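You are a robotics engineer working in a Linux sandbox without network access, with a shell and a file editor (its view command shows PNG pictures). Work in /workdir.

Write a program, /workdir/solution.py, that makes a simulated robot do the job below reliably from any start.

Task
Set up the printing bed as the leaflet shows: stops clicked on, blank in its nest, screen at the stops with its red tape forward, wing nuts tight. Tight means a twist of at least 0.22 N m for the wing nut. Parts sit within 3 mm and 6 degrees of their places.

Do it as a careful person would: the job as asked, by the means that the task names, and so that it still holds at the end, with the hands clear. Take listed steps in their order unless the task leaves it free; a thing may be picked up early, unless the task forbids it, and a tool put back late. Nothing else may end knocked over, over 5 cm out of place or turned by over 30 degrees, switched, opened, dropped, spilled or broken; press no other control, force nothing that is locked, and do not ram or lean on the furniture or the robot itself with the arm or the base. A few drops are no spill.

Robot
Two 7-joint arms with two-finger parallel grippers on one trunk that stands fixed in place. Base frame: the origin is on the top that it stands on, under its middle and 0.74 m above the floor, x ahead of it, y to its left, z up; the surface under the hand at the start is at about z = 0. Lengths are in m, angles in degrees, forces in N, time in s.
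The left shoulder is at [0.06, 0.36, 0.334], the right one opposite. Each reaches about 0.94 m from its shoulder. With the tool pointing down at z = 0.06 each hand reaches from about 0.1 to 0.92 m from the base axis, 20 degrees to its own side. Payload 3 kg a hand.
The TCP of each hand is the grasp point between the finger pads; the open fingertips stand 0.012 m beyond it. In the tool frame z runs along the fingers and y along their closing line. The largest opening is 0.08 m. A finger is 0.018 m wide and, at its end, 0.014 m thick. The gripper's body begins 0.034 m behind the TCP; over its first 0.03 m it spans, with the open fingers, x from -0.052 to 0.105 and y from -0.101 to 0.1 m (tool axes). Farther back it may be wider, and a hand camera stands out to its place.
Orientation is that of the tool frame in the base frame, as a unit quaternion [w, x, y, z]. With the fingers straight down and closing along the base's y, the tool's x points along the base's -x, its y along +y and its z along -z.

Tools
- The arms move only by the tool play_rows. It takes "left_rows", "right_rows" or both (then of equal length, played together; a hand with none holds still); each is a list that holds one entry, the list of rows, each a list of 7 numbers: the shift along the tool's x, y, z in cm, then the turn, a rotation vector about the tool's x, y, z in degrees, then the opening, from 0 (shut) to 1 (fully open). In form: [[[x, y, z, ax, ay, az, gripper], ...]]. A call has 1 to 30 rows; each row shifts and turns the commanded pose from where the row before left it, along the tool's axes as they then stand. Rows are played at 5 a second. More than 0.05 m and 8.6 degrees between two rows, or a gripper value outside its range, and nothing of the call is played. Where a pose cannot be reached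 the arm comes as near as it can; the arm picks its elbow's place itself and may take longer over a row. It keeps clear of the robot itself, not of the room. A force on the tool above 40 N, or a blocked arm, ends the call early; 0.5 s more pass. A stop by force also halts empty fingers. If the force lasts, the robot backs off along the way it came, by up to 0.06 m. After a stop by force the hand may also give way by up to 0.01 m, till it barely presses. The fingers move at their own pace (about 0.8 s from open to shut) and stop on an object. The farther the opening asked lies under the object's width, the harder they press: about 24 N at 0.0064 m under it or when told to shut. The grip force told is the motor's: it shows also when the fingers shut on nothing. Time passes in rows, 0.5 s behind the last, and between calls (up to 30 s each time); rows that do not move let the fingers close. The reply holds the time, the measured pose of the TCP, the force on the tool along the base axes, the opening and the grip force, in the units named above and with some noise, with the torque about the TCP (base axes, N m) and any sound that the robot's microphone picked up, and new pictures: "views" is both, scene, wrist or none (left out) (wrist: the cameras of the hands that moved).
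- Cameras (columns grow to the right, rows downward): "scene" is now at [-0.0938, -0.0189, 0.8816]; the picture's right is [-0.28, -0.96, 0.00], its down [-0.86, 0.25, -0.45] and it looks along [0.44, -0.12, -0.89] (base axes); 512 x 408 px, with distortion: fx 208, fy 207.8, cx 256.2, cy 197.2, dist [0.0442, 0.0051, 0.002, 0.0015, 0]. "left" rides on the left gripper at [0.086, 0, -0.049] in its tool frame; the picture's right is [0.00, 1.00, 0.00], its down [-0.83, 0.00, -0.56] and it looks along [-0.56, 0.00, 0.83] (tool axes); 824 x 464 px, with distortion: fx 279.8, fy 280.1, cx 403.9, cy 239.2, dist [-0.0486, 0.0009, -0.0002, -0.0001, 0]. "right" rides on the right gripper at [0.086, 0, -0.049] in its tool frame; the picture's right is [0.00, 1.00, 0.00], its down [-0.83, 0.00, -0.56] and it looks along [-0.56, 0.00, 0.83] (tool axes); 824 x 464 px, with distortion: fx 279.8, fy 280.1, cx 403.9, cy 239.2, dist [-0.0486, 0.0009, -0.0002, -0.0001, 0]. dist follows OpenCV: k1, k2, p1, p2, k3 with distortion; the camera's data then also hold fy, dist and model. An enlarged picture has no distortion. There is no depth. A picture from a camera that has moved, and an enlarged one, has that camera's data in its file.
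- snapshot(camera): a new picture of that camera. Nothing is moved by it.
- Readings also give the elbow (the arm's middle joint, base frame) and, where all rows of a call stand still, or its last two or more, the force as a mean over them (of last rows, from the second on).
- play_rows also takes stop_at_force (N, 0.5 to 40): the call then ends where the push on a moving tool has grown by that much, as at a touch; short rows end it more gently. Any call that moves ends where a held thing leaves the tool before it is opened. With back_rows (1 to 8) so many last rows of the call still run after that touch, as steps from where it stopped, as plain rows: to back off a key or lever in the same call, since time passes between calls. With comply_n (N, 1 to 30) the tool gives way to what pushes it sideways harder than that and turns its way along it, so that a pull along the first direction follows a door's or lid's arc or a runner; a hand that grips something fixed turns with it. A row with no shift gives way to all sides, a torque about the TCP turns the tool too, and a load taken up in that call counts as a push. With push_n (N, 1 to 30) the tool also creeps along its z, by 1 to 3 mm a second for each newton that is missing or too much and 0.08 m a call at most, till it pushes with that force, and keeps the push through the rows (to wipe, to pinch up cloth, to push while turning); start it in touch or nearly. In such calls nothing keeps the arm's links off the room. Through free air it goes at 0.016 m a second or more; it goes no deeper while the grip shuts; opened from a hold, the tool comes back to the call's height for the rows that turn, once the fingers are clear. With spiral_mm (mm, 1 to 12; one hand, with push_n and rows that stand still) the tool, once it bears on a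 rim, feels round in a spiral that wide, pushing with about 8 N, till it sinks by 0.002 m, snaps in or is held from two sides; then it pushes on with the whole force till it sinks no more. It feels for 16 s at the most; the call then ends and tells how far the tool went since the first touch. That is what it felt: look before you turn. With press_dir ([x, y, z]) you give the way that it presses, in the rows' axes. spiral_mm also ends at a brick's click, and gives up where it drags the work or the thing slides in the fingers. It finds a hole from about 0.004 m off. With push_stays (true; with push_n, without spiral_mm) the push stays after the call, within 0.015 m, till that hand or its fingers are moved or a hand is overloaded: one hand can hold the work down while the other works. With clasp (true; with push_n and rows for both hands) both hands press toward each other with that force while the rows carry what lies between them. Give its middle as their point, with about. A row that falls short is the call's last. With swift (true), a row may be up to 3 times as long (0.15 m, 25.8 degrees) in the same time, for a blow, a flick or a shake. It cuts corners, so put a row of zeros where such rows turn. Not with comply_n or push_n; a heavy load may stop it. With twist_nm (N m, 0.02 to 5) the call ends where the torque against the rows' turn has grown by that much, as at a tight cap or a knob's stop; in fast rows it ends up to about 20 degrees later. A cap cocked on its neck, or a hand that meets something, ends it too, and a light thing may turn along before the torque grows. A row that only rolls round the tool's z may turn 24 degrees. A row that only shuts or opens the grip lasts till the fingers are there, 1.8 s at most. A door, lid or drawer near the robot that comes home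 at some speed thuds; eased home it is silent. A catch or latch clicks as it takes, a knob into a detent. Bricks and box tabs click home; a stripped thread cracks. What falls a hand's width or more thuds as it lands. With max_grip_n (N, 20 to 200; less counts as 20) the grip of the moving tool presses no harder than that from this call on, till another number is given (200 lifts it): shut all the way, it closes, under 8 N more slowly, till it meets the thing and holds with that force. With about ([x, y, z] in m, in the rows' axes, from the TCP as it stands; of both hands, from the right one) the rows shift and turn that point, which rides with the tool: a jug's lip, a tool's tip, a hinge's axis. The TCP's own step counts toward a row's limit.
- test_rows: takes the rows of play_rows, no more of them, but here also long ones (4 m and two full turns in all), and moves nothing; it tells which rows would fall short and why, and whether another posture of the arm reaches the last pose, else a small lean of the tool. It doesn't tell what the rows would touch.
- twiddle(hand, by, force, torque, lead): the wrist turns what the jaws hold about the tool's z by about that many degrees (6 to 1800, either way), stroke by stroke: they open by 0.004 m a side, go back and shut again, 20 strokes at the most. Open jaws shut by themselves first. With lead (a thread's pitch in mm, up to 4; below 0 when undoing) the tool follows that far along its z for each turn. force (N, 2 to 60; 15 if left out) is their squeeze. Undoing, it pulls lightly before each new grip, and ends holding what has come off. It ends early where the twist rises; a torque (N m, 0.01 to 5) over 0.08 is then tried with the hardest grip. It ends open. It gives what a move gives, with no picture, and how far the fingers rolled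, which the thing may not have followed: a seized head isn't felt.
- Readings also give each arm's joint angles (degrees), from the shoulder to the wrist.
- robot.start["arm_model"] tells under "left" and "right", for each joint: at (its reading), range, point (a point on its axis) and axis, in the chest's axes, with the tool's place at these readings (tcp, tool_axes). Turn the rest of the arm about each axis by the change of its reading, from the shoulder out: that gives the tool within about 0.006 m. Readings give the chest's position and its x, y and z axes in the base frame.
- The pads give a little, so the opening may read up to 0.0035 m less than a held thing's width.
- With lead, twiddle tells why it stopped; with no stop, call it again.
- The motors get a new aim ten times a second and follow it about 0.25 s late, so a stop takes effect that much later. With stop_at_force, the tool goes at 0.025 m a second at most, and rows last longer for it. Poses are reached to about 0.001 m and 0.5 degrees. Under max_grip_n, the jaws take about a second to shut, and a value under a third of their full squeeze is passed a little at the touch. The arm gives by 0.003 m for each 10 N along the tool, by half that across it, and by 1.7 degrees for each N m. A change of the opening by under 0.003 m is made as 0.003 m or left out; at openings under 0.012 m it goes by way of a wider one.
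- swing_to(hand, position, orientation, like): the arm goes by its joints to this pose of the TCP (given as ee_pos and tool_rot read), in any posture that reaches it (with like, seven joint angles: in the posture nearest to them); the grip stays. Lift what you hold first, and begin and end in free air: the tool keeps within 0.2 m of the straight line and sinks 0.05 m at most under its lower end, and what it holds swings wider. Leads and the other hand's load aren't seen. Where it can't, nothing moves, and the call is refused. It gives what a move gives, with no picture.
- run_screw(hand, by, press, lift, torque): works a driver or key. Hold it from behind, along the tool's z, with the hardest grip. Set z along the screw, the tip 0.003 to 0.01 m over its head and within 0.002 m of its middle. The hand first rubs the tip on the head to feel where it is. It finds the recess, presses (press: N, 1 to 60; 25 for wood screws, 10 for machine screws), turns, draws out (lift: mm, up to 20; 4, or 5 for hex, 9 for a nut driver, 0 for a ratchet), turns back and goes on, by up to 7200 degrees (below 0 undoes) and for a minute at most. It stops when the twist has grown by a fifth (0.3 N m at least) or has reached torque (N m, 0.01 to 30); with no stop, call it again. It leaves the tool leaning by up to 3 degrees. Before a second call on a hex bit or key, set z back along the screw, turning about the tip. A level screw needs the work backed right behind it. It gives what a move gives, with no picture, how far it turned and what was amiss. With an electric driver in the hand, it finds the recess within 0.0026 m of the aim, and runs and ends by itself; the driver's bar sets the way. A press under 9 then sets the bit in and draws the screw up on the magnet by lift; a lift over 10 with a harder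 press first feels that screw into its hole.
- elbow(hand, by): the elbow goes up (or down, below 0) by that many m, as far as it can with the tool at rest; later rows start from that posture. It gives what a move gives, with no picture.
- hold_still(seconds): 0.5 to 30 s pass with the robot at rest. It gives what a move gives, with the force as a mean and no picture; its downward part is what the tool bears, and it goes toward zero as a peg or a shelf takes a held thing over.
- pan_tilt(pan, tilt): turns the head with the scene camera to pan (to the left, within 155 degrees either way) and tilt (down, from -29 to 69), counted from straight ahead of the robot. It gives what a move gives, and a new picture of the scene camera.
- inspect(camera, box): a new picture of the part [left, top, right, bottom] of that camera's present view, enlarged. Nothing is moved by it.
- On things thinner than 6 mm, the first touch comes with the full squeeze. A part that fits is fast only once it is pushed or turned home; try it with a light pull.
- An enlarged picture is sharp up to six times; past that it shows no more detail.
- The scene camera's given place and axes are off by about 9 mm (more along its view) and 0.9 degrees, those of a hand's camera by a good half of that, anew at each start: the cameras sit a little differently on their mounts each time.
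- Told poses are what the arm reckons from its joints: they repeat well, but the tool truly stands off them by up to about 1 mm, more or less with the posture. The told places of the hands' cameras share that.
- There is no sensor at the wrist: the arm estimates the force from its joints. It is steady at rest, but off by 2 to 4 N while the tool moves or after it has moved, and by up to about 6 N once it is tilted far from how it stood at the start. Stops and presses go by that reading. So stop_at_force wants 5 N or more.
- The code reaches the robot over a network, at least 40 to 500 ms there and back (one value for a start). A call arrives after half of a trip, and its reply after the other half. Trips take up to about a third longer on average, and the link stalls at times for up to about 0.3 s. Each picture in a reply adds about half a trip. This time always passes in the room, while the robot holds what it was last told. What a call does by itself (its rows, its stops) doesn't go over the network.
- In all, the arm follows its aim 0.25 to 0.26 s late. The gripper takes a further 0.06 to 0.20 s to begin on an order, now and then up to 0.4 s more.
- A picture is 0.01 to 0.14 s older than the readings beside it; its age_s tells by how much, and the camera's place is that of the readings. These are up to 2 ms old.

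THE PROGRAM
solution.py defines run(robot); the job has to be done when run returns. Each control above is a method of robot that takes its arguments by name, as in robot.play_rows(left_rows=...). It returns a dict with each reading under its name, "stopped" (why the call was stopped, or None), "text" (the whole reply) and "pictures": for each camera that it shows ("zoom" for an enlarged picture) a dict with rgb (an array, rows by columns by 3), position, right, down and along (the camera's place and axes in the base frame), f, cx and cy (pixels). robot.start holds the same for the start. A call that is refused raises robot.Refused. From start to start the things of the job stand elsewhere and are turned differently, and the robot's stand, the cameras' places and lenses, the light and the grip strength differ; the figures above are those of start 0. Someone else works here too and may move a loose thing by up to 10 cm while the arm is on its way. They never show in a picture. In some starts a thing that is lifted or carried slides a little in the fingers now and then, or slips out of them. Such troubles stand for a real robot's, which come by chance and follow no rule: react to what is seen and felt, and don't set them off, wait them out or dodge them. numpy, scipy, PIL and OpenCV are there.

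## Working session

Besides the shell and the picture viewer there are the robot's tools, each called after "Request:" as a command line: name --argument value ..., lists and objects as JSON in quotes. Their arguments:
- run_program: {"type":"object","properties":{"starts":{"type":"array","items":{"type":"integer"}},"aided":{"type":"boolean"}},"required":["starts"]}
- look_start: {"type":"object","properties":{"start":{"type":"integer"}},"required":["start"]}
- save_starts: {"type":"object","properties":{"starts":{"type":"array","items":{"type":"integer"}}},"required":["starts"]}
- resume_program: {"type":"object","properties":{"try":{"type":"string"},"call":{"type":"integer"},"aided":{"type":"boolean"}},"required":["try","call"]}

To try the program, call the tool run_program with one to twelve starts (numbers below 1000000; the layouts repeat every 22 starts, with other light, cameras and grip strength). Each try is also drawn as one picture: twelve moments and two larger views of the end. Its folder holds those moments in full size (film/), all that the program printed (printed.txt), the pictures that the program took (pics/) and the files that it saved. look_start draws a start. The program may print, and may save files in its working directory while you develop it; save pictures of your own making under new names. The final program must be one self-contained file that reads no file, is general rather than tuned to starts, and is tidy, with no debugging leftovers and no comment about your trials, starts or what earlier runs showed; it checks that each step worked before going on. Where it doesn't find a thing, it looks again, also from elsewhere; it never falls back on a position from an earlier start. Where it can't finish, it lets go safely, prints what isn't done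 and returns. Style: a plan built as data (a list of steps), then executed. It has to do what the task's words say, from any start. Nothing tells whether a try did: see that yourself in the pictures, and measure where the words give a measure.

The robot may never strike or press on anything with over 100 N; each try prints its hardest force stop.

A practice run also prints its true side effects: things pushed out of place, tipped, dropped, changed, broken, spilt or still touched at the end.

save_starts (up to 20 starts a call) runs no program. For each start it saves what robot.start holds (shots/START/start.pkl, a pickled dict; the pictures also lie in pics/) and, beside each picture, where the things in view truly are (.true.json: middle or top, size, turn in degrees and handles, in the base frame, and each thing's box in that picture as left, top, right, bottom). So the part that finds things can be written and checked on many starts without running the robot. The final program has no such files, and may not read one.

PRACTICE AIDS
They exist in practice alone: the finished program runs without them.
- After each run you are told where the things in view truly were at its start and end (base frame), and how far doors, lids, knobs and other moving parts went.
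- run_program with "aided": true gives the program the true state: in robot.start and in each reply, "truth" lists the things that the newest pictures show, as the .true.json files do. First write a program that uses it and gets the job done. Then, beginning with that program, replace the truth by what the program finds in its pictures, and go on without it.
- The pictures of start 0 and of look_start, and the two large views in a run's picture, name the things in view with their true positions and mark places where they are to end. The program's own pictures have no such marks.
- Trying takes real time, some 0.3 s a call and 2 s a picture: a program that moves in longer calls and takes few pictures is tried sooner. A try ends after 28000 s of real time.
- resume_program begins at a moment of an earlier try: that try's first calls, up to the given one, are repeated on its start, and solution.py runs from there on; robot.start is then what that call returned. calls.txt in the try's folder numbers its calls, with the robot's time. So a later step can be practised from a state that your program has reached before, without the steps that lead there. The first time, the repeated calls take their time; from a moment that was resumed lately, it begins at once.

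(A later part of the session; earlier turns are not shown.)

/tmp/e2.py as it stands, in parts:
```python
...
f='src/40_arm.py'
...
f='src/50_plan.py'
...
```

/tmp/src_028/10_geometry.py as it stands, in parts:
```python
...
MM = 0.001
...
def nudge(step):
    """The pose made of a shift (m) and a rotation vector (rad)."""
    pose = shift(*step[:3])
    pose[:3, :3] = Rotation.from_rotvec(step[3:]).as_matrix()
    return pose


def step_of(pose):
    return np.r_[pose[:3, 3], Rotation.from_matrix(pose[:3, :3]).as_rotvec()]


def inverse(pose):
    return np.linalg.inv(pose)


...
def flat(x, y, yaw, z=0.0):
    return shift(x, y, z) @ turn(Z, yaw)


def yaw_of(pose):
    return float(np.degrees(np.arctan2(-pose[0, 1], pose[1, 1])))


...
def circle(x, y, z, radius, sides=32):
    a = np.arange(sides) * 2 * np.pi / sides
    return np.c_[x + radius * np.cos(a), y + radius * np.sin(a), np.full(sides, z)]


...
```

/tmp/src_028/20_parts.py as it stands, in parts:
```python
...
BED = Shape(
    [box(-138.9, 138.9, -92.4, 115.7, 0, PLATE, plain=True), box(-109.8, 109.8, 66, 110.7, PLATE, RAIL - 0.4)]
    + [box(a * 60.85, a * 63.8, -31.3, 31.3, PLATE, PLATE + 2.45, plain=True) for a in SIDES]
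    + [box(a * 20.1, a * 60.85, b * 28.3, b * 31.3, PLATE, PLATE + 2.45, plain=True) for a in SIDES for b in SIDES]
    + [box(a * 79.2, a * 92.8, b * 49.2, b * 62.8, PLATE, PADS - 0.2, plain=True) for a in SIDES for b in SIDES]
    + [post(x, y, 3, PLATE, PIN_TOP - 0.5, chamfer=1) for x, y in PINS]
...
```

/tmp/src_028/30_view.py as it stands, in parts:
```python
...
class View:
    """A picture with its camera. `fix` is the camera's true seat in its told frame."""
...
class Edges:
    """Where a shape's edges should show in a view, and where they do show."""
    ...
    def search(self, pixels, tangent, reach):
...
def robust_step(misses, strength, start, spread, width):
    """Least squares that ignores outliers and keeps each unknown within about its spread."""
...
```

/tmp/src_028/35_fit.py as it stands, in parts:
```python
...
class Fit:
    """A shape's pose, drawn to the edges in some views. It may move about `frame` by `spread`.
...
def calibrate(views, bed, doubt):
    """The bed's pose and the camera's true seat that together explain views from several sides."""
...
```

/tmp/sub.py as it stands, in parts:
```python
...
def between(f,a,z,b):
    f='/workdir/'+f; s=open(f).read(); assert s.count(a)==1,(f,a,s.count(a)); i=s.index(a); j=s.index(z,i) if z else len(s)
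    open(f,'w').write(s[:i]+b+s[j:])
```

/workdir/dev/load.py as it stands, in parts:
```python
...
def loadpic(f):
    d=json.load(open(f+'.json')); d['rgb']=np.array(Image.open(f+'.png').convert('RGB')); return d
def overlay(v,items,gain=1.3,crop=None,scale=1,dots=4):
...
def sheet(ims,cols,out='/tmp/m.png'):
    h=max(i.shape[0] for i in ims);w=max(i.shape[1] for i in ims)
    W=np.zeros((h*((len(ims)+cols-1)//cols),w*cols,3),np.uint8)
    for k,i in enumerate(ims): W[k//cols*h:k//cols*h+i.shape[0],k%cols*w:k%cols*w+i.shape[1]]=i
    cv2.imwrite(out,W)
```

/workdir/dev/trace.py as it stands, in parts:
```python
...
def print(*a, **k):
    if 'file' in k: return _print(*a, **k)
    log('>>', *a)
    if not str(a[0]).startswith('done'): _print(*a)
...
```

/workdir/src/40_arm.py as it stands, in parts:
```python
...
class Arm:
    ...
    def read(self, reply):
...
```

```bash
cd /workdir; cat src/80_job.py src/90_main.py; cat dev/trace.py dev/debug.py; cat build.sh dbuild.sh /tmp/sub.py /tmp/tr.sh
```

```text
# ---------------------------------------------------------------- the job

class Fitter(Hands):
    """Carries the plan's steps out; `seated` is the pose on the bed of a part whose step is yet to be finished."""

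    NUT_GRIP = 17 * MM
    TIGHT = 0.42  # N m: what the task asks, and more than the torque reading may be off

    def __init__(self, robot):
        super().__init__(robot)
        self.seated, self.working, self.refusal = None, None, robot.Refused

    def sight_bed(self, arm, others=()):
        """Makes sure from above that the bed stands where it stood."""
        before, view = self.bed, arm.look()
        if self.refit_bed([view], others) is None and not self.spot_bed(view, around(before[:3, 3], 0.3)):
            self.find_bed()
            raise Trouble("the bed was out of sight")
        if np.any(np.greater(apart(before, self.bed), (0.012, 6))):
            raise Trouble("the bed has shifted")

    def line_up(self, step, yaw):
        """Brings the load over its seat by sight; returns the way in."""
        arm, shape = self.load.arm, self.load.kind.shape
        for _ in range(4):
            poses = arm.pose @ self.load.pose, self.bed @ step.seat @ turn(Z, yaw)
            close = arm.look_at(np.vstack([moved(pose, shape.corners * 1.3) for pose in poses]))
            bed = self.refit_bed([close, arm.look()], [(shape, self.mind_load(close))])
            if bed is None:
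                raise Trouble("the bed does not show well")
            way = way_in(step, bed, yaw, self.load.pose)
            error = step_of(inverse(arm.pose @ self.load.pose) @ way[0] @ self.load.pose)
            arm.creep(way[0])
            if np.hypot(*error[:2]) < 1.2 * MM and np.linalg.norm(error[3:]) < 0.025:
                break
        return way

    def lower(self, step, way):
        """Leads the load into its seat, by feel where it bears on a rim; returns whether it went in."""
        arm = self.load.arm
        seated = way[-1][2, 3] + (step.slack - step.way_in[-1][2]) * MM
        arm.creep(way[1])
        bias = arm.aim @ inverse(arm.pose)
        all(arm.ease(bias @ goal) for goal in way[2:])
        for _ in range(2):
            if arm.pose[2, 3] > seated:
                arm.feel()
        return arm.pose[2, 3] < seated

    def place(self, step):
        load = self.load
        arm = load.arm
        cost, joints, paths = (rated[0] for rated in self.seatings(arm, step, [load.pose]))
        chosen = cost.argmin()
        if not np.isfinite(cost[chosen]):
            load.use = "shunt"
            raise Trouble(f"the {load.kind.name} cannot be seated as it is held")
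        self.come_over(arm, paths[chosen], joints[chosen], load.corners)
        arm.rest()
        self.sight_bed(arm, [(load.kind.shape, self.mind_load())])
        if apart(arm.aim, paths[chosen, 1])[0] > 0.02:
            arm.reach(paths[chosen, 1])
        for _ in range(2):
            arm.reach(raised(way_in(step, self.bed, step.turns[chosen], load.pose)[0], 4 * MM), 0.03)
            way = self.line_up(step, step.turns[chosen])
            arm.heard = ""
            if self.lower(step, way) or not arm.ease(raised(arm.aim, way[0][2, 3] - arm.aim[2, 3])):
                self.seated, self.working = inverse(self.bed) @ arm.pose @ load.pose, arm
                self.load = None
                return arm.let_go(step.release * MM)
        self.shunned.append((arm, paths[chosen, -1]))
        raise Trouble(f"the {load.kind.name} does not go in")

    def retrieve(self, step):
        """Looks for a part that has left the fingers; right over its seat it may have fallen in."""
        load, self.load = self.load, None
        arm, part = load.arm, inverse(self.bed) @ load.arm.pose @ load.pose
        offset = (part - step.seat)[:3, 3] / MM
        if np.hypot(*offset[:2]) < 3 and offset[2] < step.way_in[1][2] + 1:
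            self.seated, self.working = part, arm
            return arm.grip(step.release * MM)
        arm.grip(load.grasp.gape)
        self.rise(arm)
        self.scan(arm, [load.kind], around(arm.pose[:3, 3], 0.25), 0.2)
        if len(self.places(load.kind)) < load.kind.number:
            self.seek(load.kind, arm.pose[:3, 3])

    def click(self, step):
        """Presses a stop home with the shut fingertips."""
        arm = self.working
        tips = moved(arm.aim, np.array([[-9, 0, 12], [9, 0, 12]]) * MM)
        lowest = tips[tips[:, 2] < tips[:, 2].min() + 2 * MM].mean(0)
        touch = shift(*moved(self.bed @ step.seat, [0, 0, 10 * MM]) - lowest) @ arm.aim
        proud = max(0, (self.seated - step.seat)[2, 3])
        for _ in range(2):
            if "snap" not in arm.heard:
                arm.reach(raised(arm.aim, max(0, touch[2, 3] + proud + 10 * MM - arm.aim[2, 3])), 0.015)
                arm.grip(0)
                arm.creep(raised(touch, proud + 3 * MM))
                idle = arm.force[2]
                while "snap" not in arm.heard and arm.force[2] - idle < 31 and arm.aim[2, 3] > touch[2, 3] - 16 * MM:
                    if arm.move(raised(arm.aim, -2 * MM), 1.1 * MM)["stopped"]:
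                        break
                arm.move(raised(touch, proud + 8 * MM), 0.01)
        if "snap" not in arm.heard:
            self.confirm(step)
        self.seated = step.seat

    def sight_nut(self, arm, step):
        """The nut on its stud; it may have lagged behind the fingers."""
        nut = self.bed @ self.seated
        view = arm.look_at(moved(nut, NUT.corners * 1.6))
        spread, others = np.array([0.003, 0.003, 0.0015, 0, 0, 0.3]), self.bodies()
        fits = [Fit([view], NUT, nut @ turn(Z, lag), spread, (4, 2.5, 1.2, 0.6), others=others) for lag in (0, 20, 40)]
        if max(fit.quality for fit in fits) < CERTAIN:
            fits += [Fit([view], NUT, raised(nut, rise * MM) @ turn(Z, lag), spread, (4, 2.5, 1.2, 0.6), others=others)
                     for lag in range(0, 180, 30) for rise in (-3, 0, 3)]
        fit = max(fits, key=QUALITY)
        if fit.quality < 0.3:
            if (self.seated - step.seat)[2, 3] > 5 * MM:
                self.seated = None
            raise Trouble("the wing nut does not show on its stud")
        self.bed = shift(*(fit.pose - self.bed @ step.seat)[:2, 3]) @ self.bed
        self.seated = inverse(self.bed) @ fit.pose
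        return fit.pose

    def stand_over_nut(self, step):
        """Takes an open hand down round the nut; returns the arm and the yaw where its strokes end."""
        nut, rated = self.bed @ self.seated, []
        stations = (1.4 * self.headroom, 180), (0, 180), (0, 215), (0, 120), (0, 60), (0, 0)
        paths = [[tool_at(nut[:3, 3] + (self.NUT_GRIP + height) * Z, yaw + back) for height, back in stations]
                 for yaw in ROUND]
        for arm in self.skilled:
            cost, joints = self.rate(arm, paths, step.release * MM)
            rated += zip(cost + 0.3 * (arm is not self.working), joints, paths, itertools.repeat(arm))
        cost, joints, path, arm = min(rated, key=lambda entry: entry[0])
        if not np.isfinite(cost):
            self.stoop(step)
        self.come_over(arm, path, joints)
        self.working = arm
        arm.grip(step.release * MM)
        self.sight_bed(arm, [(NUT, nut)])
        self.seated = at(*(step.seat - self.seated)[:2, 3] / MM, 0) @ self.seated
        arm.reach(tool_at((self.bed @ self.seated)[:3, 3] + (self.NUT_GRIP + 0.025) * Z, yaw_of(path[1])), 0.03)
        return arm, path[-1]

    def screw_down(self, step):
        """Turns the nut by its hub and wings, half a turn a stroke, till it is down and tight.

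        Each grip leans a little toward where the stud stood at first, so that the loose bed does not wander.
        """
        arm, last = self.stand_over_nut(step)
        idle, anchor = [0.0], self.bed @ step.seat
        for _ in range(30):
            nut = self.sight_nut(arm, step)
            nut = shift(*np.clip((anchor - nut)[:2, 3], -1 * MM, 1 * MM)) @ nut
            down = (self.seated - step.seat)[2, 3] < 2 * MM
            stroke = (yaw_of(nut) + 90 - yaw_of(last) - 35) % 180 + 35
            arm.creep(tool_at(nut[:3, 3] + self.NUT_GRIP * Z, yaw_of(last) + stroke))
            if not arm.reaches([arm.aim @ turn(Z, stroke / 2), arm.aim @ turn(Z, stroke)]):
                self.shunned.append((arm, last))
                raise Trouble("the wrist has no room to turn")
            try:
                tight, turned = self.turn_nut(arm, stroke, down, np.median(idle))
                idle += [] if down or tight else [arm.twist]
            finally:
                arm.grip(step.release * MM)
            self.seated = raised(self.seated, -turned / 360 * MM) @ turn(Z, -turned)
            if tight and down:
                return
            arm.play(arm.roll(stroke - turned - 180))
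        raise Trouble("the wing nut does not come tight")

    def turn_nut(self, arm, stroke, gently, idle):
        """Shuts the hand and rolls it; returns whether the nut is tight and how far the hand went.

        It is tight when the torque stays well above the idle one, or when the wings wedge the jaws apart.
        """
        arm.grip(0)
        if not 10 * MM < arm.width < 16 * MM:
            return False, 0.0
        start, turned, twists = arm.pose, 0.0, [0.0]
        for _ in range(30):
            gently |= bool(arm.play(arm.roll(min(10 if gently else 360, stroke - turned), 1 * MM),
                                    **({} if gently else {"twist_nm": 0.5}))["stopped"])
            turned = (yaw_of(start) - yaw_of(arm.pose) + 45) % 360 - 45
            twists.append(arm.twist - idle)
            if np.mean(twists[-2:]) > self.TIGHT or arm.width > 16.5 * MM:
                return True, turned
            if turned > stroke - 5:
                break
        return False, turned

    def confirm(self, step):
        """Checks by sight that the part sits in its seat; if not, it counts as loose again."""
        arm, kind = self.working, step.kind
        arm.move(raised(arm.aim, max(0, step.seat[2, 3] + 0.06 - arm.aim[2, 3])), 0.02)
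        seat = min((step.seat @ turn(Z, yaw) for yaw in step.turns), key=lambda seat: apart(seat, self.seated)[1])
        close = arm.look_at(moved(self.bed @ seat, kind.shape.corners * 1.5))
        bed = self.refit_bed([close, arm.look()], [(kind.shape, self.bed @ seat)])
        bed = self.bed if bed is None else bed
        spread = np.array([0.003, 0.003, 0.001, 0.02, 0.02, 0.1 if kind.lies[0].period else 0])
        fit = Fit([close], kind.shape, bed @ seat, spread, (3, 2, 1, 0.6), others=self.bodies())
        distance, angle = apart(fit.pose, bed @ seat)
        if fit.quality < 0.35 or distance > 2.2 * MM or angle > 4:
            frame, self.seated = fit.pose @ inverse(kind.lies[0].pose), None
            self.loose.append(Thing(kind, kind.lies[0], flat(*frame[:2, 3], yaw_of(frame), frame[2, 3])))
            raise Trouble(f"the {kind.name} does not sit right")
        self.seated = seat

    def carry_out(self, step):
        self.detours, self.headroom = 0, self.HIGH
        for _ in range(30):
            try:
                if self.seated is not None:
                    getattr(self, step.finish)(step)
                    self.mounted.append((step.kind, self.seated))
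                    self.built, self.seated = self.built.joined(step.kind.shape, self.seated), None
                    return
                if self.load is None:
                    self.fetch(step)
                elif self.load.is_lost():
                    self.retrieve(step)
                elif self.load.use == "fit" and self.load.setbacks < 2:
                    self.place(step)
                else:
                    self.put_down(step)
            except (Trouble, self.refusal) as trouble:
                print(f"{step.name}: {trouble}")
                if self.load:
                    self.load.setbacks += 1
                    self.load.arm.rest(1.0)
        raise GiveUp(f"too many setbacks with the {step.name}")

    def leave(self):
        """Lets go of any load where the bench bears it, and takes the hands clear."""
        if self.load:
            arm = self.load.arm
            arm.move(raised(arm.aim, -moved(arm.aim, self.load.corners)[:, 2].min()), 0.02, stop_at_force=8)
            arm.let_go(self.load.grasp.gape)
        for arm in self.arms:
            try:
                self.park(arm)
            except Trouble as trouble:
                print(trouble)


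def run(robot):
    fitter, steps = Fitter(robot), list(PLAN)
    try:
        fitter.survey()
        while steps:
            fitter.carry_out(steps[0])
            print(f"done: {steps.pop(0).name}")
    except (GiveUp, Trouble, robot.Refused) as reason:
        print(f"stopping: {reason}")
        print("not done: " + ", ".join(step.name for step in steps))
    fitter.leave()


# ---- dev only: tracing
import time as _time
_T = {'t': 0.0, 'truth': [], 'n': 0, 'r0': _time.time()}
def log(*a, **k):
    with open('trace.txt', 'a') as f: print(f"[{_T['t']:6.1f} #{_T['n']}]", *a, **k, file=f)
_print = print
def print(*a, **k):
    if 'file' in k: return _print(*a, **k)
    log('>>', *a)
    if not str(a[0]).startswith('done'): _print(*a)
def fr(p): return f"({p[0,3]*1000:.1f},{p[1,3]*1000:.1f},{p[2,3]*1000:.1f} y{yaw_of(p):.1f})"
def tls(p): return fr(p)[:-1] + f" p{np.degrees(np.arcsin(np.clip(-p[2,0],-1,1))):.0f})"
def th(t): return f"{t.kind.name}/{[l is t.lie for l in t.kind.lies].index(True)}{fr(t.frame)} q{t.quality:.2f}" + (f" lean{angle_between(t.frame[:3,2], Z):.0f}" if t.frame[2,2] < 0.9999 else '')
_NAMES = {'stop':'register stop','blank':'sign blank','screen':'printing screen','strap':'clamp strap','wing nut':'wing nut','bed':'printing bed'}
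def tru(name=None):
    return [(t['name'][-6:], [round(c*1000) for c in t['centre']], round(t['yaw']), round(t.get('tilt',0))) for t in _T['truth'] if t['name'] == _NAMES.get(name) or name is None and t['name'] in _NAMES.values()]
class Spy:
    def __init__(s, r): s.r = r; s.start = r.start; s.Refused = r.Refused
    def __getattr__(s, k):
        f = getattr(s.r, k)
        def call(**kw):
            _T['n'] += 1
            try: rep = f(**kw)
            except s.r.Refused as e:
                log('REFUSED', k, str(e)[:250]); raise
            _T['t'] = rep.get('time_s', _T['t'])
            if rep.get('truth'): _T['truth'] = true_things(rep)
            if rep.get('stopped'): log('  stopped', k, rep['stopped'][:130])
            if 'since the first' in rep['text']: log('  ', [l for l in rep['text'].split('\n') if 'since the first' in l][0][:120])
            if k == 'test_rows' and 'short' in rep['text']: log('  test', rep['text'][:250])
            elif k != 'test_rows':
                for l in rep['text'].split('\n'):
                    if l.startswith('heard') or 'short' in l: log('  ', l[:200])
            return rep
        return call
def after(cls, name, fn, before=None):
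    orig = getattr(cls, name)
    def w(*a, **k):
        if before: before(*a, **k)
        r = orig(*a, **k); fn(r, *a, **k); return r
    setattr(cls, name, w)
def nop(*a, **k): pass
_fits = []
_fi = Fit.__init__
def _fit_init(s, views, shape, pose, *a, **k):
    _fi(s, views, shape, pose, *a, **k); s.views, s.shape, s.start = views, shape, pose; _fits.append(s); del _fits[:-60]
Fit.__init__ = _fit_init
def lastfit(shape, pose=None):
    c = [f for f in _fits if f.shape is shape and (pose is None or f.pose is pose)]
    return c[-1] if c else None
_lv = [None]
after(Arm, 'view', lambda r, a, p: _lv.__setitem__(0, r))
after(Arm, 'swing', lambda r, a, g, j: log(' swing', a.name, r, tls(g), np.degrees(a.joints).round().astype(int), 'off plan', np.degrees(np.abs(a.joints - j).max()).round()))
after(Bench, 'find_bed', lambda r, b: log('bed', fr(b.bed)))
after(Bench, 'learn_camera', lambda r, b, a: log('camera', a.name, a in b.skilled, ps(a.fix), fr(b.bed)))
_cal = calibrate
def calibrate(v, b, d):
    r = _cal(v, b, d); log(' calibrate', len(v), round(r[2], 2), ps(r[0])); return r
_rec = recognise
def recognise(view, kind, frames, others=()):
    r = _rec(view, kind, frames, others); log('  recognise', th(r)); show(view, [(kind.shape, r.pose)], f'rec{r.quality*100:.0f}'); return r
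def _surveyed(r, b):
    log('survey', *[th(t) for t in b.loose], sep='\n    ')
after(Bench, 'survey', _surveyed)
def _located(r, b, a, t, closely):
    log('  located', th(r), tru(t.kind.name))
    if closely: show(_lv[0], [(r.kind.shape, r.pose)], 'pick')
after(Hands, 'locate', _located)
def _take0(b, a, t, g, j): log('TAKE', a.name, th(t), g.use, 'tool', tls(t.frame @ g.tool))
after(Hands, 'take', nop, _take0)
_ways = Hands.ways
def _w(b, things, *a, **k):
    r = _ways(b, things, *a, **k)
    if k.get('but'): log(' ways', th(k['but']), len(things), {f"{x.name[0]}{u}": round(min([w.cost for w in r if w.arm is x and w.grasp.use == u] + [np.inf]), 1) for x in b.skilled for u in ('fit', 'right', 'shunt') if any(w.arm is x and w.grasp.use == u and np.isfinite(w.cost) for w in r)})
    return r
Hands.ways = _w
after(Arm, 'grip', lambda r, a, o: o == 0 and log('  shut', round(a.width * 1000, 1), tls(a.pose), 'F', a.force))
_ml = Hands.mind_load
def _mind(b, view=None):
    load = b.load; p0 = load.pose
    try: return _ml(b, view)
    finally:
        f = lastfit(load.kind.shape)
        if b.load:
            log('  held', f"q{f.quality:.2f} w{load.arm.width*1000:.1f}", ps(load.pose @ inverse(p0)), f"tilt {load.tilt:.1f}")
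            if view is not None or f.quality < 0.5 or apart(load.pose, p0)[0] > 2.5 * MM: show(f.views[0], [(load.kind.shape, f.views[0].tool @ load.pose), (b.built, b.bed)], 'held')
Hands.mind_load = _mind
def _bedfit(r, b, views, *a):
    f = max(_fits[-2:], key=lambda f: f.quality); log('  bed', f"q{f.quality:.2f} b{f.bared:.2f}", fr(f.pose), ps(inverse(f.start) @ f.pose))
    if r is None: show(views[-1], [(b.built, f.pose)], 'nobed')
after(Bench, 'refit_bed', _bedfit)
after(Fitter, 'place', nop, lambda b, s: log('PLACE', s.name))
after(Hands, 'put_down', lambda r, b, s: log(' put', th(b.loose[-1]), tru(s.kind.name)), lambda b, s: log('PUT DOWN'))
after(Fitter, 'lower', lambda r, b, s, way: log('  lower', r, ps(inverse(way[-1]) @ b.load.arm.pose), 'F', b.load.arm.force, np.degrees(b.load.arm.joints).round().astype(int)))
after(Arm, 'ease', lambda r, a, g: r or log('  ease blocked', ps(inverse(g) @ a.pose), 'F', a.force))
_tw = []
after(Arm, 'play', lambda r, a, rows, **k: _tw.append((a.twist, round(a.width * 1000, 1))))
after(Fitter, 'click', lambda r, b, s: log('  click', b.working.heard))
def _sn(r, b, a, s):
    f = lastfit(NUT, r); n = f.start; log('  nut', f"q{f.quality:.2f}", fr(inverse(b.bed) @ r), np.degrees(a.joints).round().astype(int), [t for t in tru('wing nut') if t[1][2] > 50])
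    if f.quality < 0.45: show(f.views[0], [(NUT, r)], 'nut')
after(Fitter, 'sight_nut', _sn)
after(Fitter, 'turn_nut', lambda r, b, a, s, gently, idle: log('  turn', round(s), gently, r[0], round(r[1]), 'idle', round(idle, 2), 'F', a.force, _tw[-(9 if r[0] else 1):]), lambda *a: _tw.clear())
after(Fitter, 'retrieve', lambda r, b, s: log('RETRIEVED', b.seated is not None, *[th(t) for t in b.spares(s.kind)], tru(s.kind.name)))
_route = route
def route(arm, other, room, end, load):
    r = _route(arm, other, room, end, load)
    if len(r) > 2: log(' route via', *[np.degrees(j).round().astype(int) for j in r[1:-1]])
    return r
_cf = Fitter.confirm
def _confirm(b, s):
    try: return _cf(b, s)
    finally:
        f = lastfit(s.kind.shape)
        if f: log('  confirm', f"q{f.quality:.2f}", ps(inverse(f.start) @ f.pose), tru(s.kind.name)); show(f.views[0], [(s.kind.shape, f.pose)], 'placed')
Fitter.confirm = _confirm
_ti = Trouble.__init__
def _trouble(s, *a):
    _ti(s, *a); log('TROUBLE', *a, tru())
    if _lv[0] is not None: show(_lv[0], [], 'trouble')
Trouble.__init__ = _trouble
_run = run
def run(robot):
    try: _run(Spy(robot))
    except Exception:
        import traceback; traceback.print_exc(file=__import__('sys').stdout)
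    print('END real', round(_time.time() - _T['r0']))


# ---- dev only
import os as _os, pickle as _pickle
np.set_printoptions(precision=2, suppress=True, linewidth=200)
_count = [0]
_names = {id(v): k for k, v in list(globals().items()) if isinstance(v, Shape)}
def _overlay(v, items, gain=1.2):
    im = np.clip(v.rgb * gain, 0, 255).astype(np.uint8)[..., ::-1].copy()
    for k, (shape, pose) in enumerate(items):
        pts, _ = shape.outline(moved(inverse(pose), v.pose[:3, 3]), 5 / v.scale(pose[:3, 3]))
        u = v.project(moved(pose, pts)); u = u[(np.abs(u) < 4000).all(1)]
        for q in u: cv2.circle(im, tuple((q * 16).astype(int).tolist()), 9, [(0, 255, 255), (0, 255, 0), (255, 0, 255)][k % 3], -1, cv2.LINE_AA, 4)
    return im
def show(v, items, name):
    _count[0] += 1
    cv2.imwrite(f"o{_count[0]:03}_{name}.jpg", _overlay(v, items), [cv2.IMWRITE_JPEG_QUALITY, 88])
def ps(pose):
    s = step_of(pose); return f"{s[:3]*1000} {np.degrees(s[3:])}"
def true_things(reply):
    t = reply["truth"]; return t if isinstance(t, list) else t["things"]
#!/bin/bash
cd /workdir
if [ -z "$1" ]; then cat src/*.py > solution.py; else cat src/[0-8]*.py "$@" > solution.py; fi
python3 -m py_compile solution.py
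#!/bin/bash
cd /workdir; cat src/*.py dev/debug.py dev/trace.py "$@" > solution.py; python3 -m py_compile solution.py
def sub(f,a,b):
    f='/workdir/'+f; s=open(f).read(); assert s.count(a)==1,(f,a,s.count(a))
    open(f,'w').write(s.replace(a,b))
def between(f,a,z,b):
    f='/workdir/'+f; s=open(f).read(); assert s.count(a)==1,(f,a,s.count(a)); i=s.index(a); j=s.index(z,i) if z else len(s)
    open(f,'w').write(s[:i]+b+s[j:])
#!/bin/bash
# usage: tr.sh dir from-pattern nlines
f=/workdir/runs/$1/trace.txt
n=$(grep -n -m1 -- "$2" $f | cut -d: -f1)
sed -n "$n,$((n+$3))p" $f | sed -e 's/np.float64//g' -e "s/\[('ng bed.*\(('ng nut.*\)/\1/" -e "s/, ('[^']*', \[[^]]*\], [-0-9]*, [0-9]*)\]$/&/" | grep -v '>> [a-z ]*: ' | cut -c1-${4:-190}
```

```bash
cd /workdir; ls runs | tail -15; ls runs/030_start17 | head -30; head -30 runs/030_start17/trace.txt | cut -c1-220; cat dev/load.py; cat dev/t_job.py
```

```text
028_start4
028_start6
029_start5
030_start13
030_start14
030_start15
030_start16
030_start17
030_start18
030_start19
030_start21
030_start5
030_start6
030_start7
030_start8
calls.txt
film
film.png
pics
printed.txt
solution.py
trace.txt
[   2.4 #1]  swing left True (380.0,360.0,600.0 y-0.0 p-20) [ -2 -23   2 100   0 123  -1] off plan 1.0
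[   4.9 #2]  swing right True (380.0,-360.0,600.0 y-0.0 p-20) [ -2 -23   2 100   0 123  -1] off plan 0.0
[   4.9 #3] bed (350.7,-110.2,0.0 y16.5)
[   9.7 #4]  swing right True (385.9,-80.5,211.4 y25.0 p-34) [ 35   9   2 124   7  80   9] off plan 2.0
[  11.0 #6]  route via [ 35  -1   2 108   7 107  12]
[  13.1 #7]  swing right True (385.3,-80.0,400.0 y25.1 p-34) [ 34  -1   3 108   7 106  12] off plan 1.0
[  18.6 #8]  swing right True (353.5,-29.4,171.2 y-95.0 p8) [ -39   41   89  139  -53   62 -177] off plan 1.0
[  24.1 #11]  swing right True (259.6,-59.4,125.5 y124.1 p-8) [-22   7  77 150 -10  48 -60] off plan 1.0
[  27.8 #12]  swing right True (296.5,-74.8,170.0 y-25.0 p8) [ -6 -27  67 161  31  34  57] off plan 1.0
[  32.6 #15]  swing right True (358.1,-132.8,331.1 y31.9 p18) [ 44 -41  -5 161 -15  43  17] off plan 1.0
[  35.7 #16]  swing right True (353.1,-167.9,171.2 y95.0 p8) [ 95 -51 -78 162 -62  49 -23] off plan 3.0
[  39.5 #19]  swing right True (339.1,-93.1,170.0 y145.0 p-20) [104 -16 -57 156 -53  44 -55] off plan 4.0
[  40.7 #21]  calibrate 5 0.28 [ 349.31 -109.47    0.02] [-0.    0.04 16.71]
[  40.7 #21] camera right False [0. 0. 0.] [0. 0. 0.] (350.7,-110.2,0.0 y16.5)
[  45.5 #22]  swing right True (380.0,-360.0,600.0 y-0.0 p-20) [ -2 -23   2 100   0 123  -1] off plan 1.0
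[  48.3 #23]  swing left True (385.7,-116.8,211.9 y-25.0 p-34) [47 31  4 90 12 89 23] off plan 2.0
[  52.8 #26]  swing left True (353.1,-29.0,171.4 y-95.0 p8) [ 50   3   3 144  11  28 -53] off plan 2.0
[  58.6 #29]  swing left True (290.7,-98.9,170.0 y-0.0 p8) [ 64   8   0 137 -13  32  75] off plan 5.0
[  67.5 #32]  swing left True (353.6,-168.3,171.4 y95.0 p8) [  26   31   40  107  -26   59 -186] off plan 0.0
[  72.8 #35]  swing left True (338.0,-100.9,170.0 y-165.0 p-20) [ 66  12  -3 131 -32  37 -77] off plan 3.0
[  74.1 #37]  calibrate 5 0.22 [ 347.78 -107.33    0.17] [ 0.05 -0.03 16.55]
[  74.1 #37] camera left False [0. 0. 0.] [0. 0. 0.] (350.7,-110.2,0.0 y16.5)
[  76.9 #38]  swing left True (510.5,152.4,391.7 y-74.6 p-17) [ 30  -6   1 115 -15  80 -39] off plan 2.0
[  78.9 #39]  swing left True (380.0,360.0,600.0 y-0.0 p-20) [ -2 -23   2 100   0 123  -1] off plan 0.0
[  78.9 #40] bed (350.4,-109.6,0.0 y16.5)
[  83.6 #41]  swing right True (385.6,-79.8,211.4 y25.0 p-34) [ 35   9   3 124   7  81  10] off plan 2.0
[  84.9 #43]  route via [ 35  -1   3 108   7 107  12]
[  87.0 #44]  swing right True (385.4,-80.1,400.0 y25.2 p-34) [ 34  -1   3 108   7 106  12] off plan 1.0
[  92.4 #45]  swing right True (353.2,-28.8,171.2 y-95.0 p8) [ -39   41   89  139  -54   63 -177] off plan 1.0
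[  98.0 #48]  swing right True (258.9,-58.6,125.8 y124.1 p-8) [-23   6  79 150 -10  48 -61] off plan 1.0
import glob,pickle,json,time,sys
for _f in sorted(glob.glob('/workdir/src/[0-8]*.py')): exec(compile(open(_f).read(),_f,'exec'))
np.set_printoptions(precision=3,suppress=True,linewidth=200)
class Fake:
    Refused=KeyError
    def __init__(s,n): s.start=pickle.load(open(f'/workdir/shots/{n}/start.pkl','rb'))
def truth(n):
    th={}
    for c in ['scene','left','right']:
        for t in json.load(open(f'/workdir/shots/{n}/pics/000_{c}.true.json'))['things']: th[(t['name'],tuple(t['centre']))]=t
    return list(th.values())
def surveys():
    out={}
    for f in sorted(glob.glob('/workdir/runs/01[01]_start*/survey.pkl')):
        out[int(f.split('start')[1].split('/')[0])]=pickle.load(open(f,'rb'))
    return dict(sorted(out.items()))
def things_of(S):
    th={}
    for s in S:
        T=s[3] if isinstance(s[3],list) else s[3]['things']
        for t in T: th[(t['name'],tuple(t['centre']))]=t
    return list(th.values())
from PIL import Image
def loadpic(f):
    d=json.load(open(f+'.json')); d['rgb']=np.array(Image.open(f+'.png').convert('RGB')); return d
def overlay(v,items,gain=1.3,crop=None,scale=1,dots=4):
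    im=np.clip(v.rgb*gain,0,255).astype(np.uint8)[...,::-1].copy()
    if scale!=1: im=cv2.resize(im,None,fx=scale,fy=scale,interpolation=cv2.INTER_CUBIC)
    cols=[(0,255,255),(0,255,0),(255,0,255),(255,255,0),(0,0,255)]
    allu=[]
    for k,(shape,pose) in enumerate(items):
        pts,_=shape.outline(moved(inverse(pose),v.pose[:3,3]),dots/v.scale(pose[:3,3])/scale)
        u=(v.project(moved(pose,pts))+0.5)*scale-0.5; u=u[(np.abs(u)<4000).all(1)]; allu.append(u)
        for q in u: cv2.circle(im,tuple((q*16).astype(int).tolist()),9,cols[k%5],-1,cv2.LINE_AA,4)
    if crop:
        c=np.vstack(allu).mean(0).astype(int); im=cv2.copyMakeBorder(im,crop,crop,crop,crop,cv2.BORDER_CONSTANT)
        c=np.clip(c,0,np.array(im.shape[1::-1])-2*crop); im=im[c[1]:c[1]+2*crop,c[0]:c[0]+2*crop]
    return im
def sheet(ims,cols,out='/tmp/m.png'):
    h=max(i.shape[0] for i in ims);w=max(i.shape[1] for i in ims)
    W=np.zeros((h*((len(ims)+cols-1)//cols),w*cols,3),np.uint8)
    for k,i in enumerate(ims): W[k//cols*h:k//cols*h+i.shape[0],k%cols*w:k%cols*w+i.shape[1]]=i
    cv2.imwrite(out,W)
__name__='x'
exec(open('/workdir/dev/t_land.py').read())
Ss=surveys()
for n in [n for n in map(int,sys.argv[1:]) if n in Ss]:
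    T=truth(n); rb=Fake(n); b=Fitter(rb); b.skilled=b.arms
    arms,things,land,T=world(n,Ss[n])
    b.land=land; b.bed=[t for t in things if t.kind is BEDS][0].frame; b.loose=[t for t in things if t.kind is not BEDS]
    print('\n',n,end=': ')
    for step in PLAN:
        for k in range(4):
            t0=time.time(); b.detours=k
            b.headroom=b.HIGH
            try: H=b.handicaps(step)
            except Trouble:
                print('LOW',end=' ')
                try: H=b.handicaps(step)
                except GiveUp as e: print('GIVEUP',end=' '); break
            ways=[w for t in b.spares(step.kind) for w in b.ways([(t,g) for g in t.grasps()],H,but=t)]
            w=min(ways,key=lambda w:w.cost); print(step.name[:1]+step.name.split()[-1][:4] if k==0 else '',w.arm.name[0],w.grasp.use[0],round(w.cost,1),end=' ')
            b.loose.remove(w.thing)
            if w.grasp.use=='fit': break
            w.arm.pose=w.thing.frame@w.grasp.tool; b.load=load=Load(w.arm,w.thing,w.grasp); arm=w.arm
            t0=time.time()
            choices=[(s,y) for s in b.free_spots(arm,np.hypot(*load.kind.patch[:2])*MM) for y in ROUND]
            tools,ths=zip(*(b.landing(*c) for c in choices))
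            cost,j=b.rate(arm,[approach(t) for t in tools],load.grasp.gape); best=np.argsort(cost)[:24]
            ways=b.ways([(ths[k],g) for k in best for g in ths[k].grasps() if g.use!='shunt'],H)
            onward=[min([20]+[x.cost for x in ways if x.thing is ths[k]]) for k in best]
            i=np.argmin(cost[best]+onward); print('put',round(cost[best[i]],1),end='')
            b.loose.append(ths[best[i]])
        print('|',end=' ')
        b.built=b.built.joined(step.kind.shape,step.seat)
```

```bash
cd /workdir; grep -h -E "calibrate|^\[.*\] bed " runs/030_*/trace.txt runs/029_*/trace.txt 2>/dev/null | cut -c1-140 | head -80; ls shots | wc -l
```

```text
[   4.5 #3] bed (319.3,4.0,0.0 y-169.1)
[  33.4 #19]  calibrate 5 0.73 [329.37   4.01  -0.07] [  -0.14   -0.21 -169.27]
[  64.9 #35]  calibrate 5 0.73 [329.69   4.46   0.33] [  -0.08   -0.25 -169.51]
[   4.9 #3] bed (296.3,-83.4,0.0 y-90.2)
[  35.0 #20]  calibrate 5 0.72 [292.78 -80.37   0.18] [ -0.08   0.   -89.77]
[  65.5 #37]  calibrate 5 0.68 [292.9  -81.42  -0.12] [ -0.08  -0.03 -90.2 ]
[   4.7 #3] bed (297.4,-142.1,0.0 y-174.1)
[  44.1 #20]  calibrate 5 0.76 [ 291.87 -146.32    0.21] [  -0.12   -0.19 -174.02]
[  77.6 #37]  calibrate 5 0.76 [ 292.22 -145.8    -0.17] [  -0.13   -0.19 -173.98]
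[   4.7 #3] bed (324.1,-0.5,0.0 y-172.5)
[  34.7 #18]  calibrate 5 0.75 [323.79  -9.34   0.08] [  -0.12   -0.15 -172.21]
[  64.4 #34]  calibrate 5 0.7 [323.2   -9.57   0.07] [  -0.06   -0.21 -172.32]
[   4.9 #3] bed (350.7,-110.2,0.0 y16.5)
[  40.7 #21]  calibrate 5 0.28 [ 349.31 -109.47    0.02] [-0.    0.04 16.71]
[  74.1 #37]  calibrate 5 0.22 [ 347.78 -107.33    0.17] [ 0.05 -0.03 16.55]
[  78.9 #40] bed (350.4,-109.6,0.0 y16.5)
[ 114.6 #58]  calibrate 5 0.37 [ 347.45 -102.71    0.06] [ 0.01  0.05 16.59]
[ 147.9 #74]  calibrate 5 0.22 [ 347.87 -107.35   -0.03] [ 0.03  0.03 15.85]
[ 153.0 #77] bed (349.7,-110.3,0.0 y16.4)
[ 188.9 #95]  calibrate 5 0.28 [ 349.37 -109.75   -0.08] [ 0.    0.04 16.67]
[ 223.8 #111]  calibrate 5 0.22 [ 347.63 -107.24    0.17] [ 0.05 -0.02 16.34]
[   4.9 #3] bed (385.5,-96.6,0.0 y-93.0)
[  28.7 #18]  calibrate 5 0.77 [384.31 -92.56   0.17] [ -0.08   0.04 -92.76]
[  56.1 #34]  calibrate 5 0.75 [384.35 -92.19   0.09] [ -0.    -0.02 -92.89]
[   4.7 #3] bed (333.9,-182.3,0.0 y-0.6)
[  43.5 #22]  calibrate 5 0.49 [ 339.79 -189.3    -0.18] [-0.08 -0.05 -0.59]
[  71.9 #39]  calibrate 5 0.75 [ 340.72 -190.92   -0.18] [-0.01 -0.08 -0.67]
[   5.0 #3] bed (383.8,-50.3,0.0 y-9.2)
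[  39.6 #20]  calibrate 5 0.56 [390.28 -54.27   0.57] [  0.04  -0.01 -10.85]
[  68.6 #36]  calibrate 5 0.76 [392.67 -54.62  -0.29] [ 0.04  0.07 -9.57]
[   5.7 #3] bed (329.3,501.0,0.0 y166.2)
[  39.1 #20]  calibrate 5 0.73 [328.01 505.46   0.18] [  0.19   0.11 165.89]
[   5.0 #3] bed (410.9,-155.1,0.0 y-1.2)
[  42.4 #21]  calibrate 5 0.71 [ 414.18 -148.98    0.26] [ 0.06  0.05 -0.83]
[  71.9 #37]  calibrate 5 0.74 [ 413.78 -149.77   -0.13] [ 0.05  0.04 -1.  ]
[   4.8 #3] bed (423.4,-178.1,0.0 y-74.9)
[  31.9 #18]  calibrate 5 0.7 [ 416.32 -177.11   -0.16] [ -0.05   0.05 -74.79]
[  58.4 #34]  calibrate 5 0.76 [ 416.24 -176.41   -0.5 ] [ -0.02   0.02 -74.91]
[   4.6 #3] bed (307.5,-104.2,0.0 y-168.8)
[  37.5 #20]  calibrate 5 0.75 [ 305.61 -106.13    0.14] [  -0.09   -0.23 -168.64]
[  71.3 #37]  calibrate 5 0.74 [ 306.64 -106.73    0.26] [  -0.02   -0.2  -169.1 ]
22
```

```bash
cd /workdir; ls runs/030_start17/pics | head -30; cat > dev/t_cal.py <<'E'
exec(open('/workdir/dev/load.py').read())
import re
def get(run):
    tr=open(f'/workdir/runs/{run}/trace.txt').read()
    m=re.search(r'bed \(([-\d.]+),([-\d.]+),0.0 y([-\d.]+)\)',tr); bed=flat(float(m[1])*MM,float(m[2])*MM,float(m[3]))
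    n=int(re.search(r'#(\d+)\]  calibrate',tr)[1]); k=int(re.search(r'calibrate (\d)',tr)[1])
    fs=sorted(f[:-4] for f in glob.glob(f'/workdir/runs/{run}/pics/*.png'))
    return bed,fs,n,k
if __name__!='x':
    bed,fs,n,k=get('030_start17'); print(n,k,[f.split('/')[-1] for f in fs[:20]])
E
python3 dev/t_cal.py; sed -n 1,24p runs/030_start17/calls.txt | cut -c1-100
```

```text
000_left.json
000_left.png
000_right.json
000_right.png
000_scene.json
000_scene.png
003_left.json
003_left.png
008_right.json
008_right.png
013_right.json
013_right.png
019_right.json
019_right.png
024_right.json
024_right.png
028_right.json
028_right.png
033_left.json
033_left.png
037_left.json
037_left.png
041_left.json
041_left.png
045_left.json
045_left.png
049_left.json
049_left.png
053_left.json
053_left.png
21 5 ['000_left', '000_right', '000_scene', '003_left', '008_right', '013_right', '019_right', '024_right', '028_right', '033_left', '037_left', '041_left', '045_left', '049_left', '053_left', '057_right', '062_right', '067_right', '073_right', '076_right']
1 2.4 s swing_to
2 4.9 s swing_to
3 5.2 s snapshot
4 9.7 s swing_to
5 11.0 s hold_still
6 11.3 s snapshot
7 13.1 s swing_to
8 18.6 s swing_to
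9 19.8 s hold_still
10 20.1 s snapshot
11 24.1 s swing_to
12 27.8 s swing_to
13 29.1 s hold_still
14 29.4 s snapshot
15 32.6 s swing_to
16 35.7 s swing_to
17 37.0 s hold_still
18 37.3 s snapshot
19 39.5 s swing_to
20 40.7 s hold_still
21 41.0 s snapshot
22 45.5 s swing_to
23 48.3 s swing_to
24 49.5 s hold_still
```

```bash
cd /workdir; cat > /tmp/e.py <<'E'
import sys; sys.path.insert(0,'/tmp')
from sub import *
between('src/35_fit.py','def calibrate(',None,'''def calibrate(views, bed, doubt):
    """The bed's pose and the camera's true seat that together explain views from several sides, and how well."""
    spread = np.r_[doubt, doubt, 0.0003, 0.002, 0.002, 5 * doubt, [0.005] * 3, [0.012] * 3]

    def descend(values):
        for reach in (8, 6, 4, 2.5, 1.5, 1, 1):
            for view in views:
                view.fix = nudge(values[6:])
            edges = [Edges(view, BED, bed @ nudge(values[:6]), reach * MM) for view in views]

            def misses(step):
                return np.concatenate([e.misses(bed @ nudge(step[:6]), nudge(step[6:])) for e in edges])

            strength = np.concatenate([e.strength for e in edges])
            values = robust_step(misses, strength, values, spread, max(0.7, 0.6 * reach))
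        return float(np.mean(strength * np.exp(-0.5 * (misses(values) / 0.8) ** 2))), values

    best = descend(np.zeros(12))
    for x, y in [(0, 0), *circle(0, 0, 0, doubt / 2, 6)[:, :2]]:
        if best[0] < 0.66:
            best = max(best, descend(np.r_[x, y, np.zeros(10)] if x or y else best[1]), key=operator.itemgetter(0))
    quality, values = max(best, descend(best[1]), key=operator.itemgetter(0))
    return bed @ nudge(values[:6]), nudge(values[6:]), quality
''')
E
python3 /tmp/e.py; cat >> dev/t_cal.py <<'E'
rng=np.random.default_rng(0)
for run in sys.argv[1:]:
    bed,fs,n,k=get(run)
    fs=[f for f in fs if not f.split('/')[-1].startswith('000')]
    nb=len([l for l in open(f'/workdir/runs/{run}/calls.txt') if 'snapshot' in l and int(l.split()[0])<=n])
    pics=[loadpic(f) for f in fs[nb-k:nb]]
    print(run,end=' ')
    for j in range(3):
        vs=[View(p) for p in pics]
        b0=bed@flat(*(rng.normal(0,4,2)*MM*(j>0)),rng.normal()*(j>0))
        t0=time.time(); b,fix,q=calibrate(vs,b0,20*MM)
        print(f'| q{q:.2f}',(b[:2,3]*1000).round(1),round(yaw_of(b),1),f'{time.time()-t0:.0f}s',end=' ')
    print()
E
python3 dev/t_cal.py 030_start{17,19,21,5,6,7,8,13,14,15,16,18} | tail -12
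```

```text
030_start17 | q0.77 [346.1 -98.8] 17.1 2s | q0.77 [346.1 -98.8] 17.1 2s | q0.77 [346.1 -98.8] 17.1 1s 
030_start19 | q0.73 [ 341.3 -191. ] -0.5 1s | q0.73 [ 341.3 -191. ] -0.5 3s | q0.73 [ 341.3 -191. ] -0.5 1s 
030_start21 | q0.56 [390.3 -54.3] -10.8 4s | q0.56 [390.3 -54.3] -10.8 3s | q0.55 [392.  -54.9] -10.8 3s 
030_start5 | q0.72 [328.  505.5] 165.9 1s | q0.72 [328.  505.5] 165.9 1s | q0.72 [328.  505.5] 165.9 1s 
030_start6 | q0.71 [ 414.2 -149. ] -0.8 1s | q0.71 [ 414.2 -149. ] -0.8 1s | q0.71 [ 414.2 -149. ] -0.8 1s 
030_start7 | q0.69 [ 416.3 -177.1] -74.8 1s | q0.69 [ 416.3 -177.1] -74.8 3s | q0.70 [ 416.3 -177.1] -74.8 1s 
030_start8 | q0.75 [ 305.6 -106.1] -168.7 1s | q0.75 [ 305.6 -106.1] -168.7 1s | q0.75 [ 305.6 -106.1] -168.6 1s 
030_start13 | q0.73 [329.4   4. ] -169.3 1s | q0.73 [329.4   4. ] -169.3 1s | q0.73 [329.4   4. ] -169.3 1s 
030_start14 | q0.72 [292.8 -80.4] -89.8 1s | q0.72 [292.8 -80.4] -89.8 1s | q0.72 [292.8 -80.4] -89.8 1s 
030_start15 | q0.75 [ 291.9 -146.3] -174.0 1s | q0.75 [ 291.9 -146.3] -174.0 1s | q0.75 [ 291.9 -146.3] -174.0 1s 
030_start16 | q0.75 [323.8  -9.3] -172.2 1s | q0.75 [323.8  -9.3] -172.2 1s | q0.75 [323.8  -9.3] -172.2 1s 
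030_start18 | q0.77 [384.3 -92.6] -92.8 1s | q0.77 [384.3 -92.6] -92.8 1s | q0.77 [384.3 -92.6] -92.8 1s 
```

```bash
cd /workdir; cat > /tmp/e.py <<'E'
import sys; sys.path.insert(0,'/tmp')
from sub import *
between('src/35_fit.py','    best = descend(np.zeros(12))','    return bed @ nudge(values[:6]), nudge','''    best = descend(np.zeros(12))
    for values in np.random.default_rng(0).normal(0, 1, (16, 12)) * np.minimum(spread, 0.03) * 0.5:
        if best[0] < 0.66:
            best = max(best, descend(values + best[1]), key=operator.itemgetter(0))
    quality, values = max(best, descend(best[1]), key=operator.itemgetter(0))
''')
E
python3 /tmp/e.py; python3 dev/t_cal.py 030_start{17,19,21,7} | tail -4
```

```text
030_start17 | q0.77 [346.1 -98.8] 17.1 2s | q0.77 [346.1 -98.8] 17.1 3s | q0.77 [346.1 -98.8] 17.1 1s 
030_start19 | q0.73 [ 341.3 -191. ] -0.5 1s | q0.73 [ 341.3 -191. ] -0.5 1s | q0.73 [ 341.3 -191. ] -0.5 1s 
030_start21 | q0.56 [390.3 -54.3] -10.8 6s | q0.56 [390.2 -54.3] -10.8 5s | q0.56 [390.3 -54.3] -10.8 5s 
030_start7 | q0.69 [ 416.3 -177.1] -74.8 1s | q0.69 [ 416.3 -177.1] -74.8 1s | q0.70 [ 416.3 -177.1] -74.8 1s 
```

```bash
cd /workdir; cat > /tmp/c21.py <<'E'
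exec(open('/workdir/dev/t_cal.py').read().split('rng=')[0].replace("if __name__!='x'","if 0"))
run='030_start21'
bed,fs,n,k=get(run)
fs=[f for f in fs if not f.split('/')[-1].startswith('000')]
nb=len([l for l in open(f'/workdir/runs/{run}/calls.txt') if 'snapshot' in l and int(l.split()[0])<=n])
pics=[loadpic(f) for f in fs[nb-k:nb]]
for b0 in (bed, flat(.39267,-.05462,-9.57)):
    vs=[View(p) for p in pics]
    b,fix,q=calibrate(vs,b0,20*MM if b0 is bed else 1*MM); s=step_of(fix); print(q,b[:3,3],yaw_of(b),s[:3]*1000,np.degrees(s[3:]))
    for v in vs: v.fix=fix
    print([round(Fit([v],BED,b,np.full(6,1e-5),(1,)).quality,2) for v in vs])
    print([(step_of(inverse(b)@Fit([v],BED,b).pose)*[1000,1000,0,0,0,57]).round(1)[[0,1,5]] for v in vs])
sheet([overlay(v,[(BED,b)]) for v in vs],2)
E
python3 /tmp/c21.py; sed -n 1,24p runs/030_start21/trace.txt | cut -c1-170
```

```text
0.5601214729637904 [ 0.39  -0.054  0.001] -10.820783839301987 [ 2.659 -0.139  9.848] [-0.373 -0.064  1.04 ]
[0.37, 0.58, 0.47, 0.54, 0.79]
[array([-0.3,  3. ,  0.4]), array([-0.7,  0.3, -0.2]), array([ 3.6, -0. ,  0. ]), array([ 0.5,  1. , -0.1]), array([ 0. , -0.2,  0. ])]
0.5599007737570897 [ 0.393 -0.054 -0.001] -9.81832191115997 [-0.815 -1.516 10.482] [-0.294  0.393  0.183]
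[0.44, 0.39, 0.35, 0.78, 0.82]
[array([-3.4,  0.3,  0.3]), array([-4.9,  0.5, -0.1]), array([-0. , -2.4, -0. ]), array([ 0.3, -0.2, -0.1]), array([-0.2, -0. , -0. ])]
[   2.5 #1]  swing left True (380.0,360.0,600.0 y-0.0 p-20) [ -1 -23   1 100   0 123  -1] off plan 1.0
[   5.0 #2]  swing right True (380.0,-360.0,600.0 y-0.0 p-20) [ -2 -23   1 100   0 123   0] off plan 1.0
[   5.0 #3] bed (383.8,-50.3,0.0 y-9.2)
[   9.8 #4]  swing right True (424.3,-19.3,211.1 y25.0 p-34) [ 38  20   2 109   8  85  12] off plan 1.0
[  14.8 #7]  swing right True (397.0,-33.3,118.9 y145.7 p1) [  8  30  39 117 -21  74 -84] off plan 0.0
[  18.0 #8]  swing right True (392.7,30.3,171.1 y-95.0 p8) [ -22   40   77  126  -50   63 -180] off plan 1.0
[  23.9 #11]  swing right True (328.1,-15.2,92.6 y123.5 p-15) [ 13  20  41 137 -33  48 -44] off plan 1.0
[  28.0 #12]  swing right True (335.8,-14.1,170.0 y-25.0 p8) [ 32  -2  21 149 -14  32  89] off plan 19.0
[  34.5 #15]  swing right True (390.8,-107.2,171.1 y95.0 p8) [ 34  -7   3 155  16  28 -72] off plan 1.0
[  38.3 #18]  swing right True (376.8,-33.3,170.0 y145.0 p-20) [ 37   1  13 145 -35  37 -67] off plan 13.0
[  39.6 #20]  calibrate 5 0.56 [390.28 -54.27   0.57] [  0.04  -0.01 -10.85]
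[  39.6 #20] camera right True [ 2.73 -0.16  9.84] [-0.38 -0.08  1.06] (390.3,-54.3,0.0 y-10.8)
[  43.3 #21]  swing right True (380.0,-360.0,600.0 y-0.0 p-20) [ -2 -23   2 100   0 123  -1] off plan 0.0
[  45.8 #22]  swing left True (431.6,-60.1,211.8 y-25.0 p-34) [43 30  2 93 10 90 17] off plan 0.0
[  50.3 #25]  swing left True (399.1,26.9,171.5 y-95.0 p8) [ 39   2   5 145  13  29 -62] off plan 5.0
[  56.1 #28]  swing left True (336.2,-42.0,170.0 y-0.0 p8) [ 49   4   7 142 -14  30  68] off plan 9.0
[  60.4 #31]  swing left True (342.9,-91.4,171.5 y45.0 p8) [106  17 -46 129   7  41 100] off plan 2.0
[  67.3 #34]  swing left True (383.2,-45.5,170.0 y-165.0 p-20) [ 59   8  -5 137 -35  33 -82] off plan 0.0
[  68.6 #36]  calibrate 5 0.76 [392.67 -54.62  -0.29] [ 0.04  0.07 -9.57]
[  68.6 #36] camera left True [-0.64 -0.8  -3.17] [-0.41  0.09 -0.09] (392.7,-54.6,0.0 y-9.6)
[  72.3 #37]  swing left True (350.0,225.4,380.0 y-20.0 p-22) [ 23 -28   1 137   2  93   3] off plan 0.0
[  73.6 #40]   recognise blank/0(247.6,230.8,12.0 y100.7) q0.94
[  73.6 #41]   recognise strap/0(467.2,398.2,0.0 y-14.0) q0.82
[  73.6 #42]   recognise strap/0(505.0,140.9,0.0 y-45.7) q0.77
```

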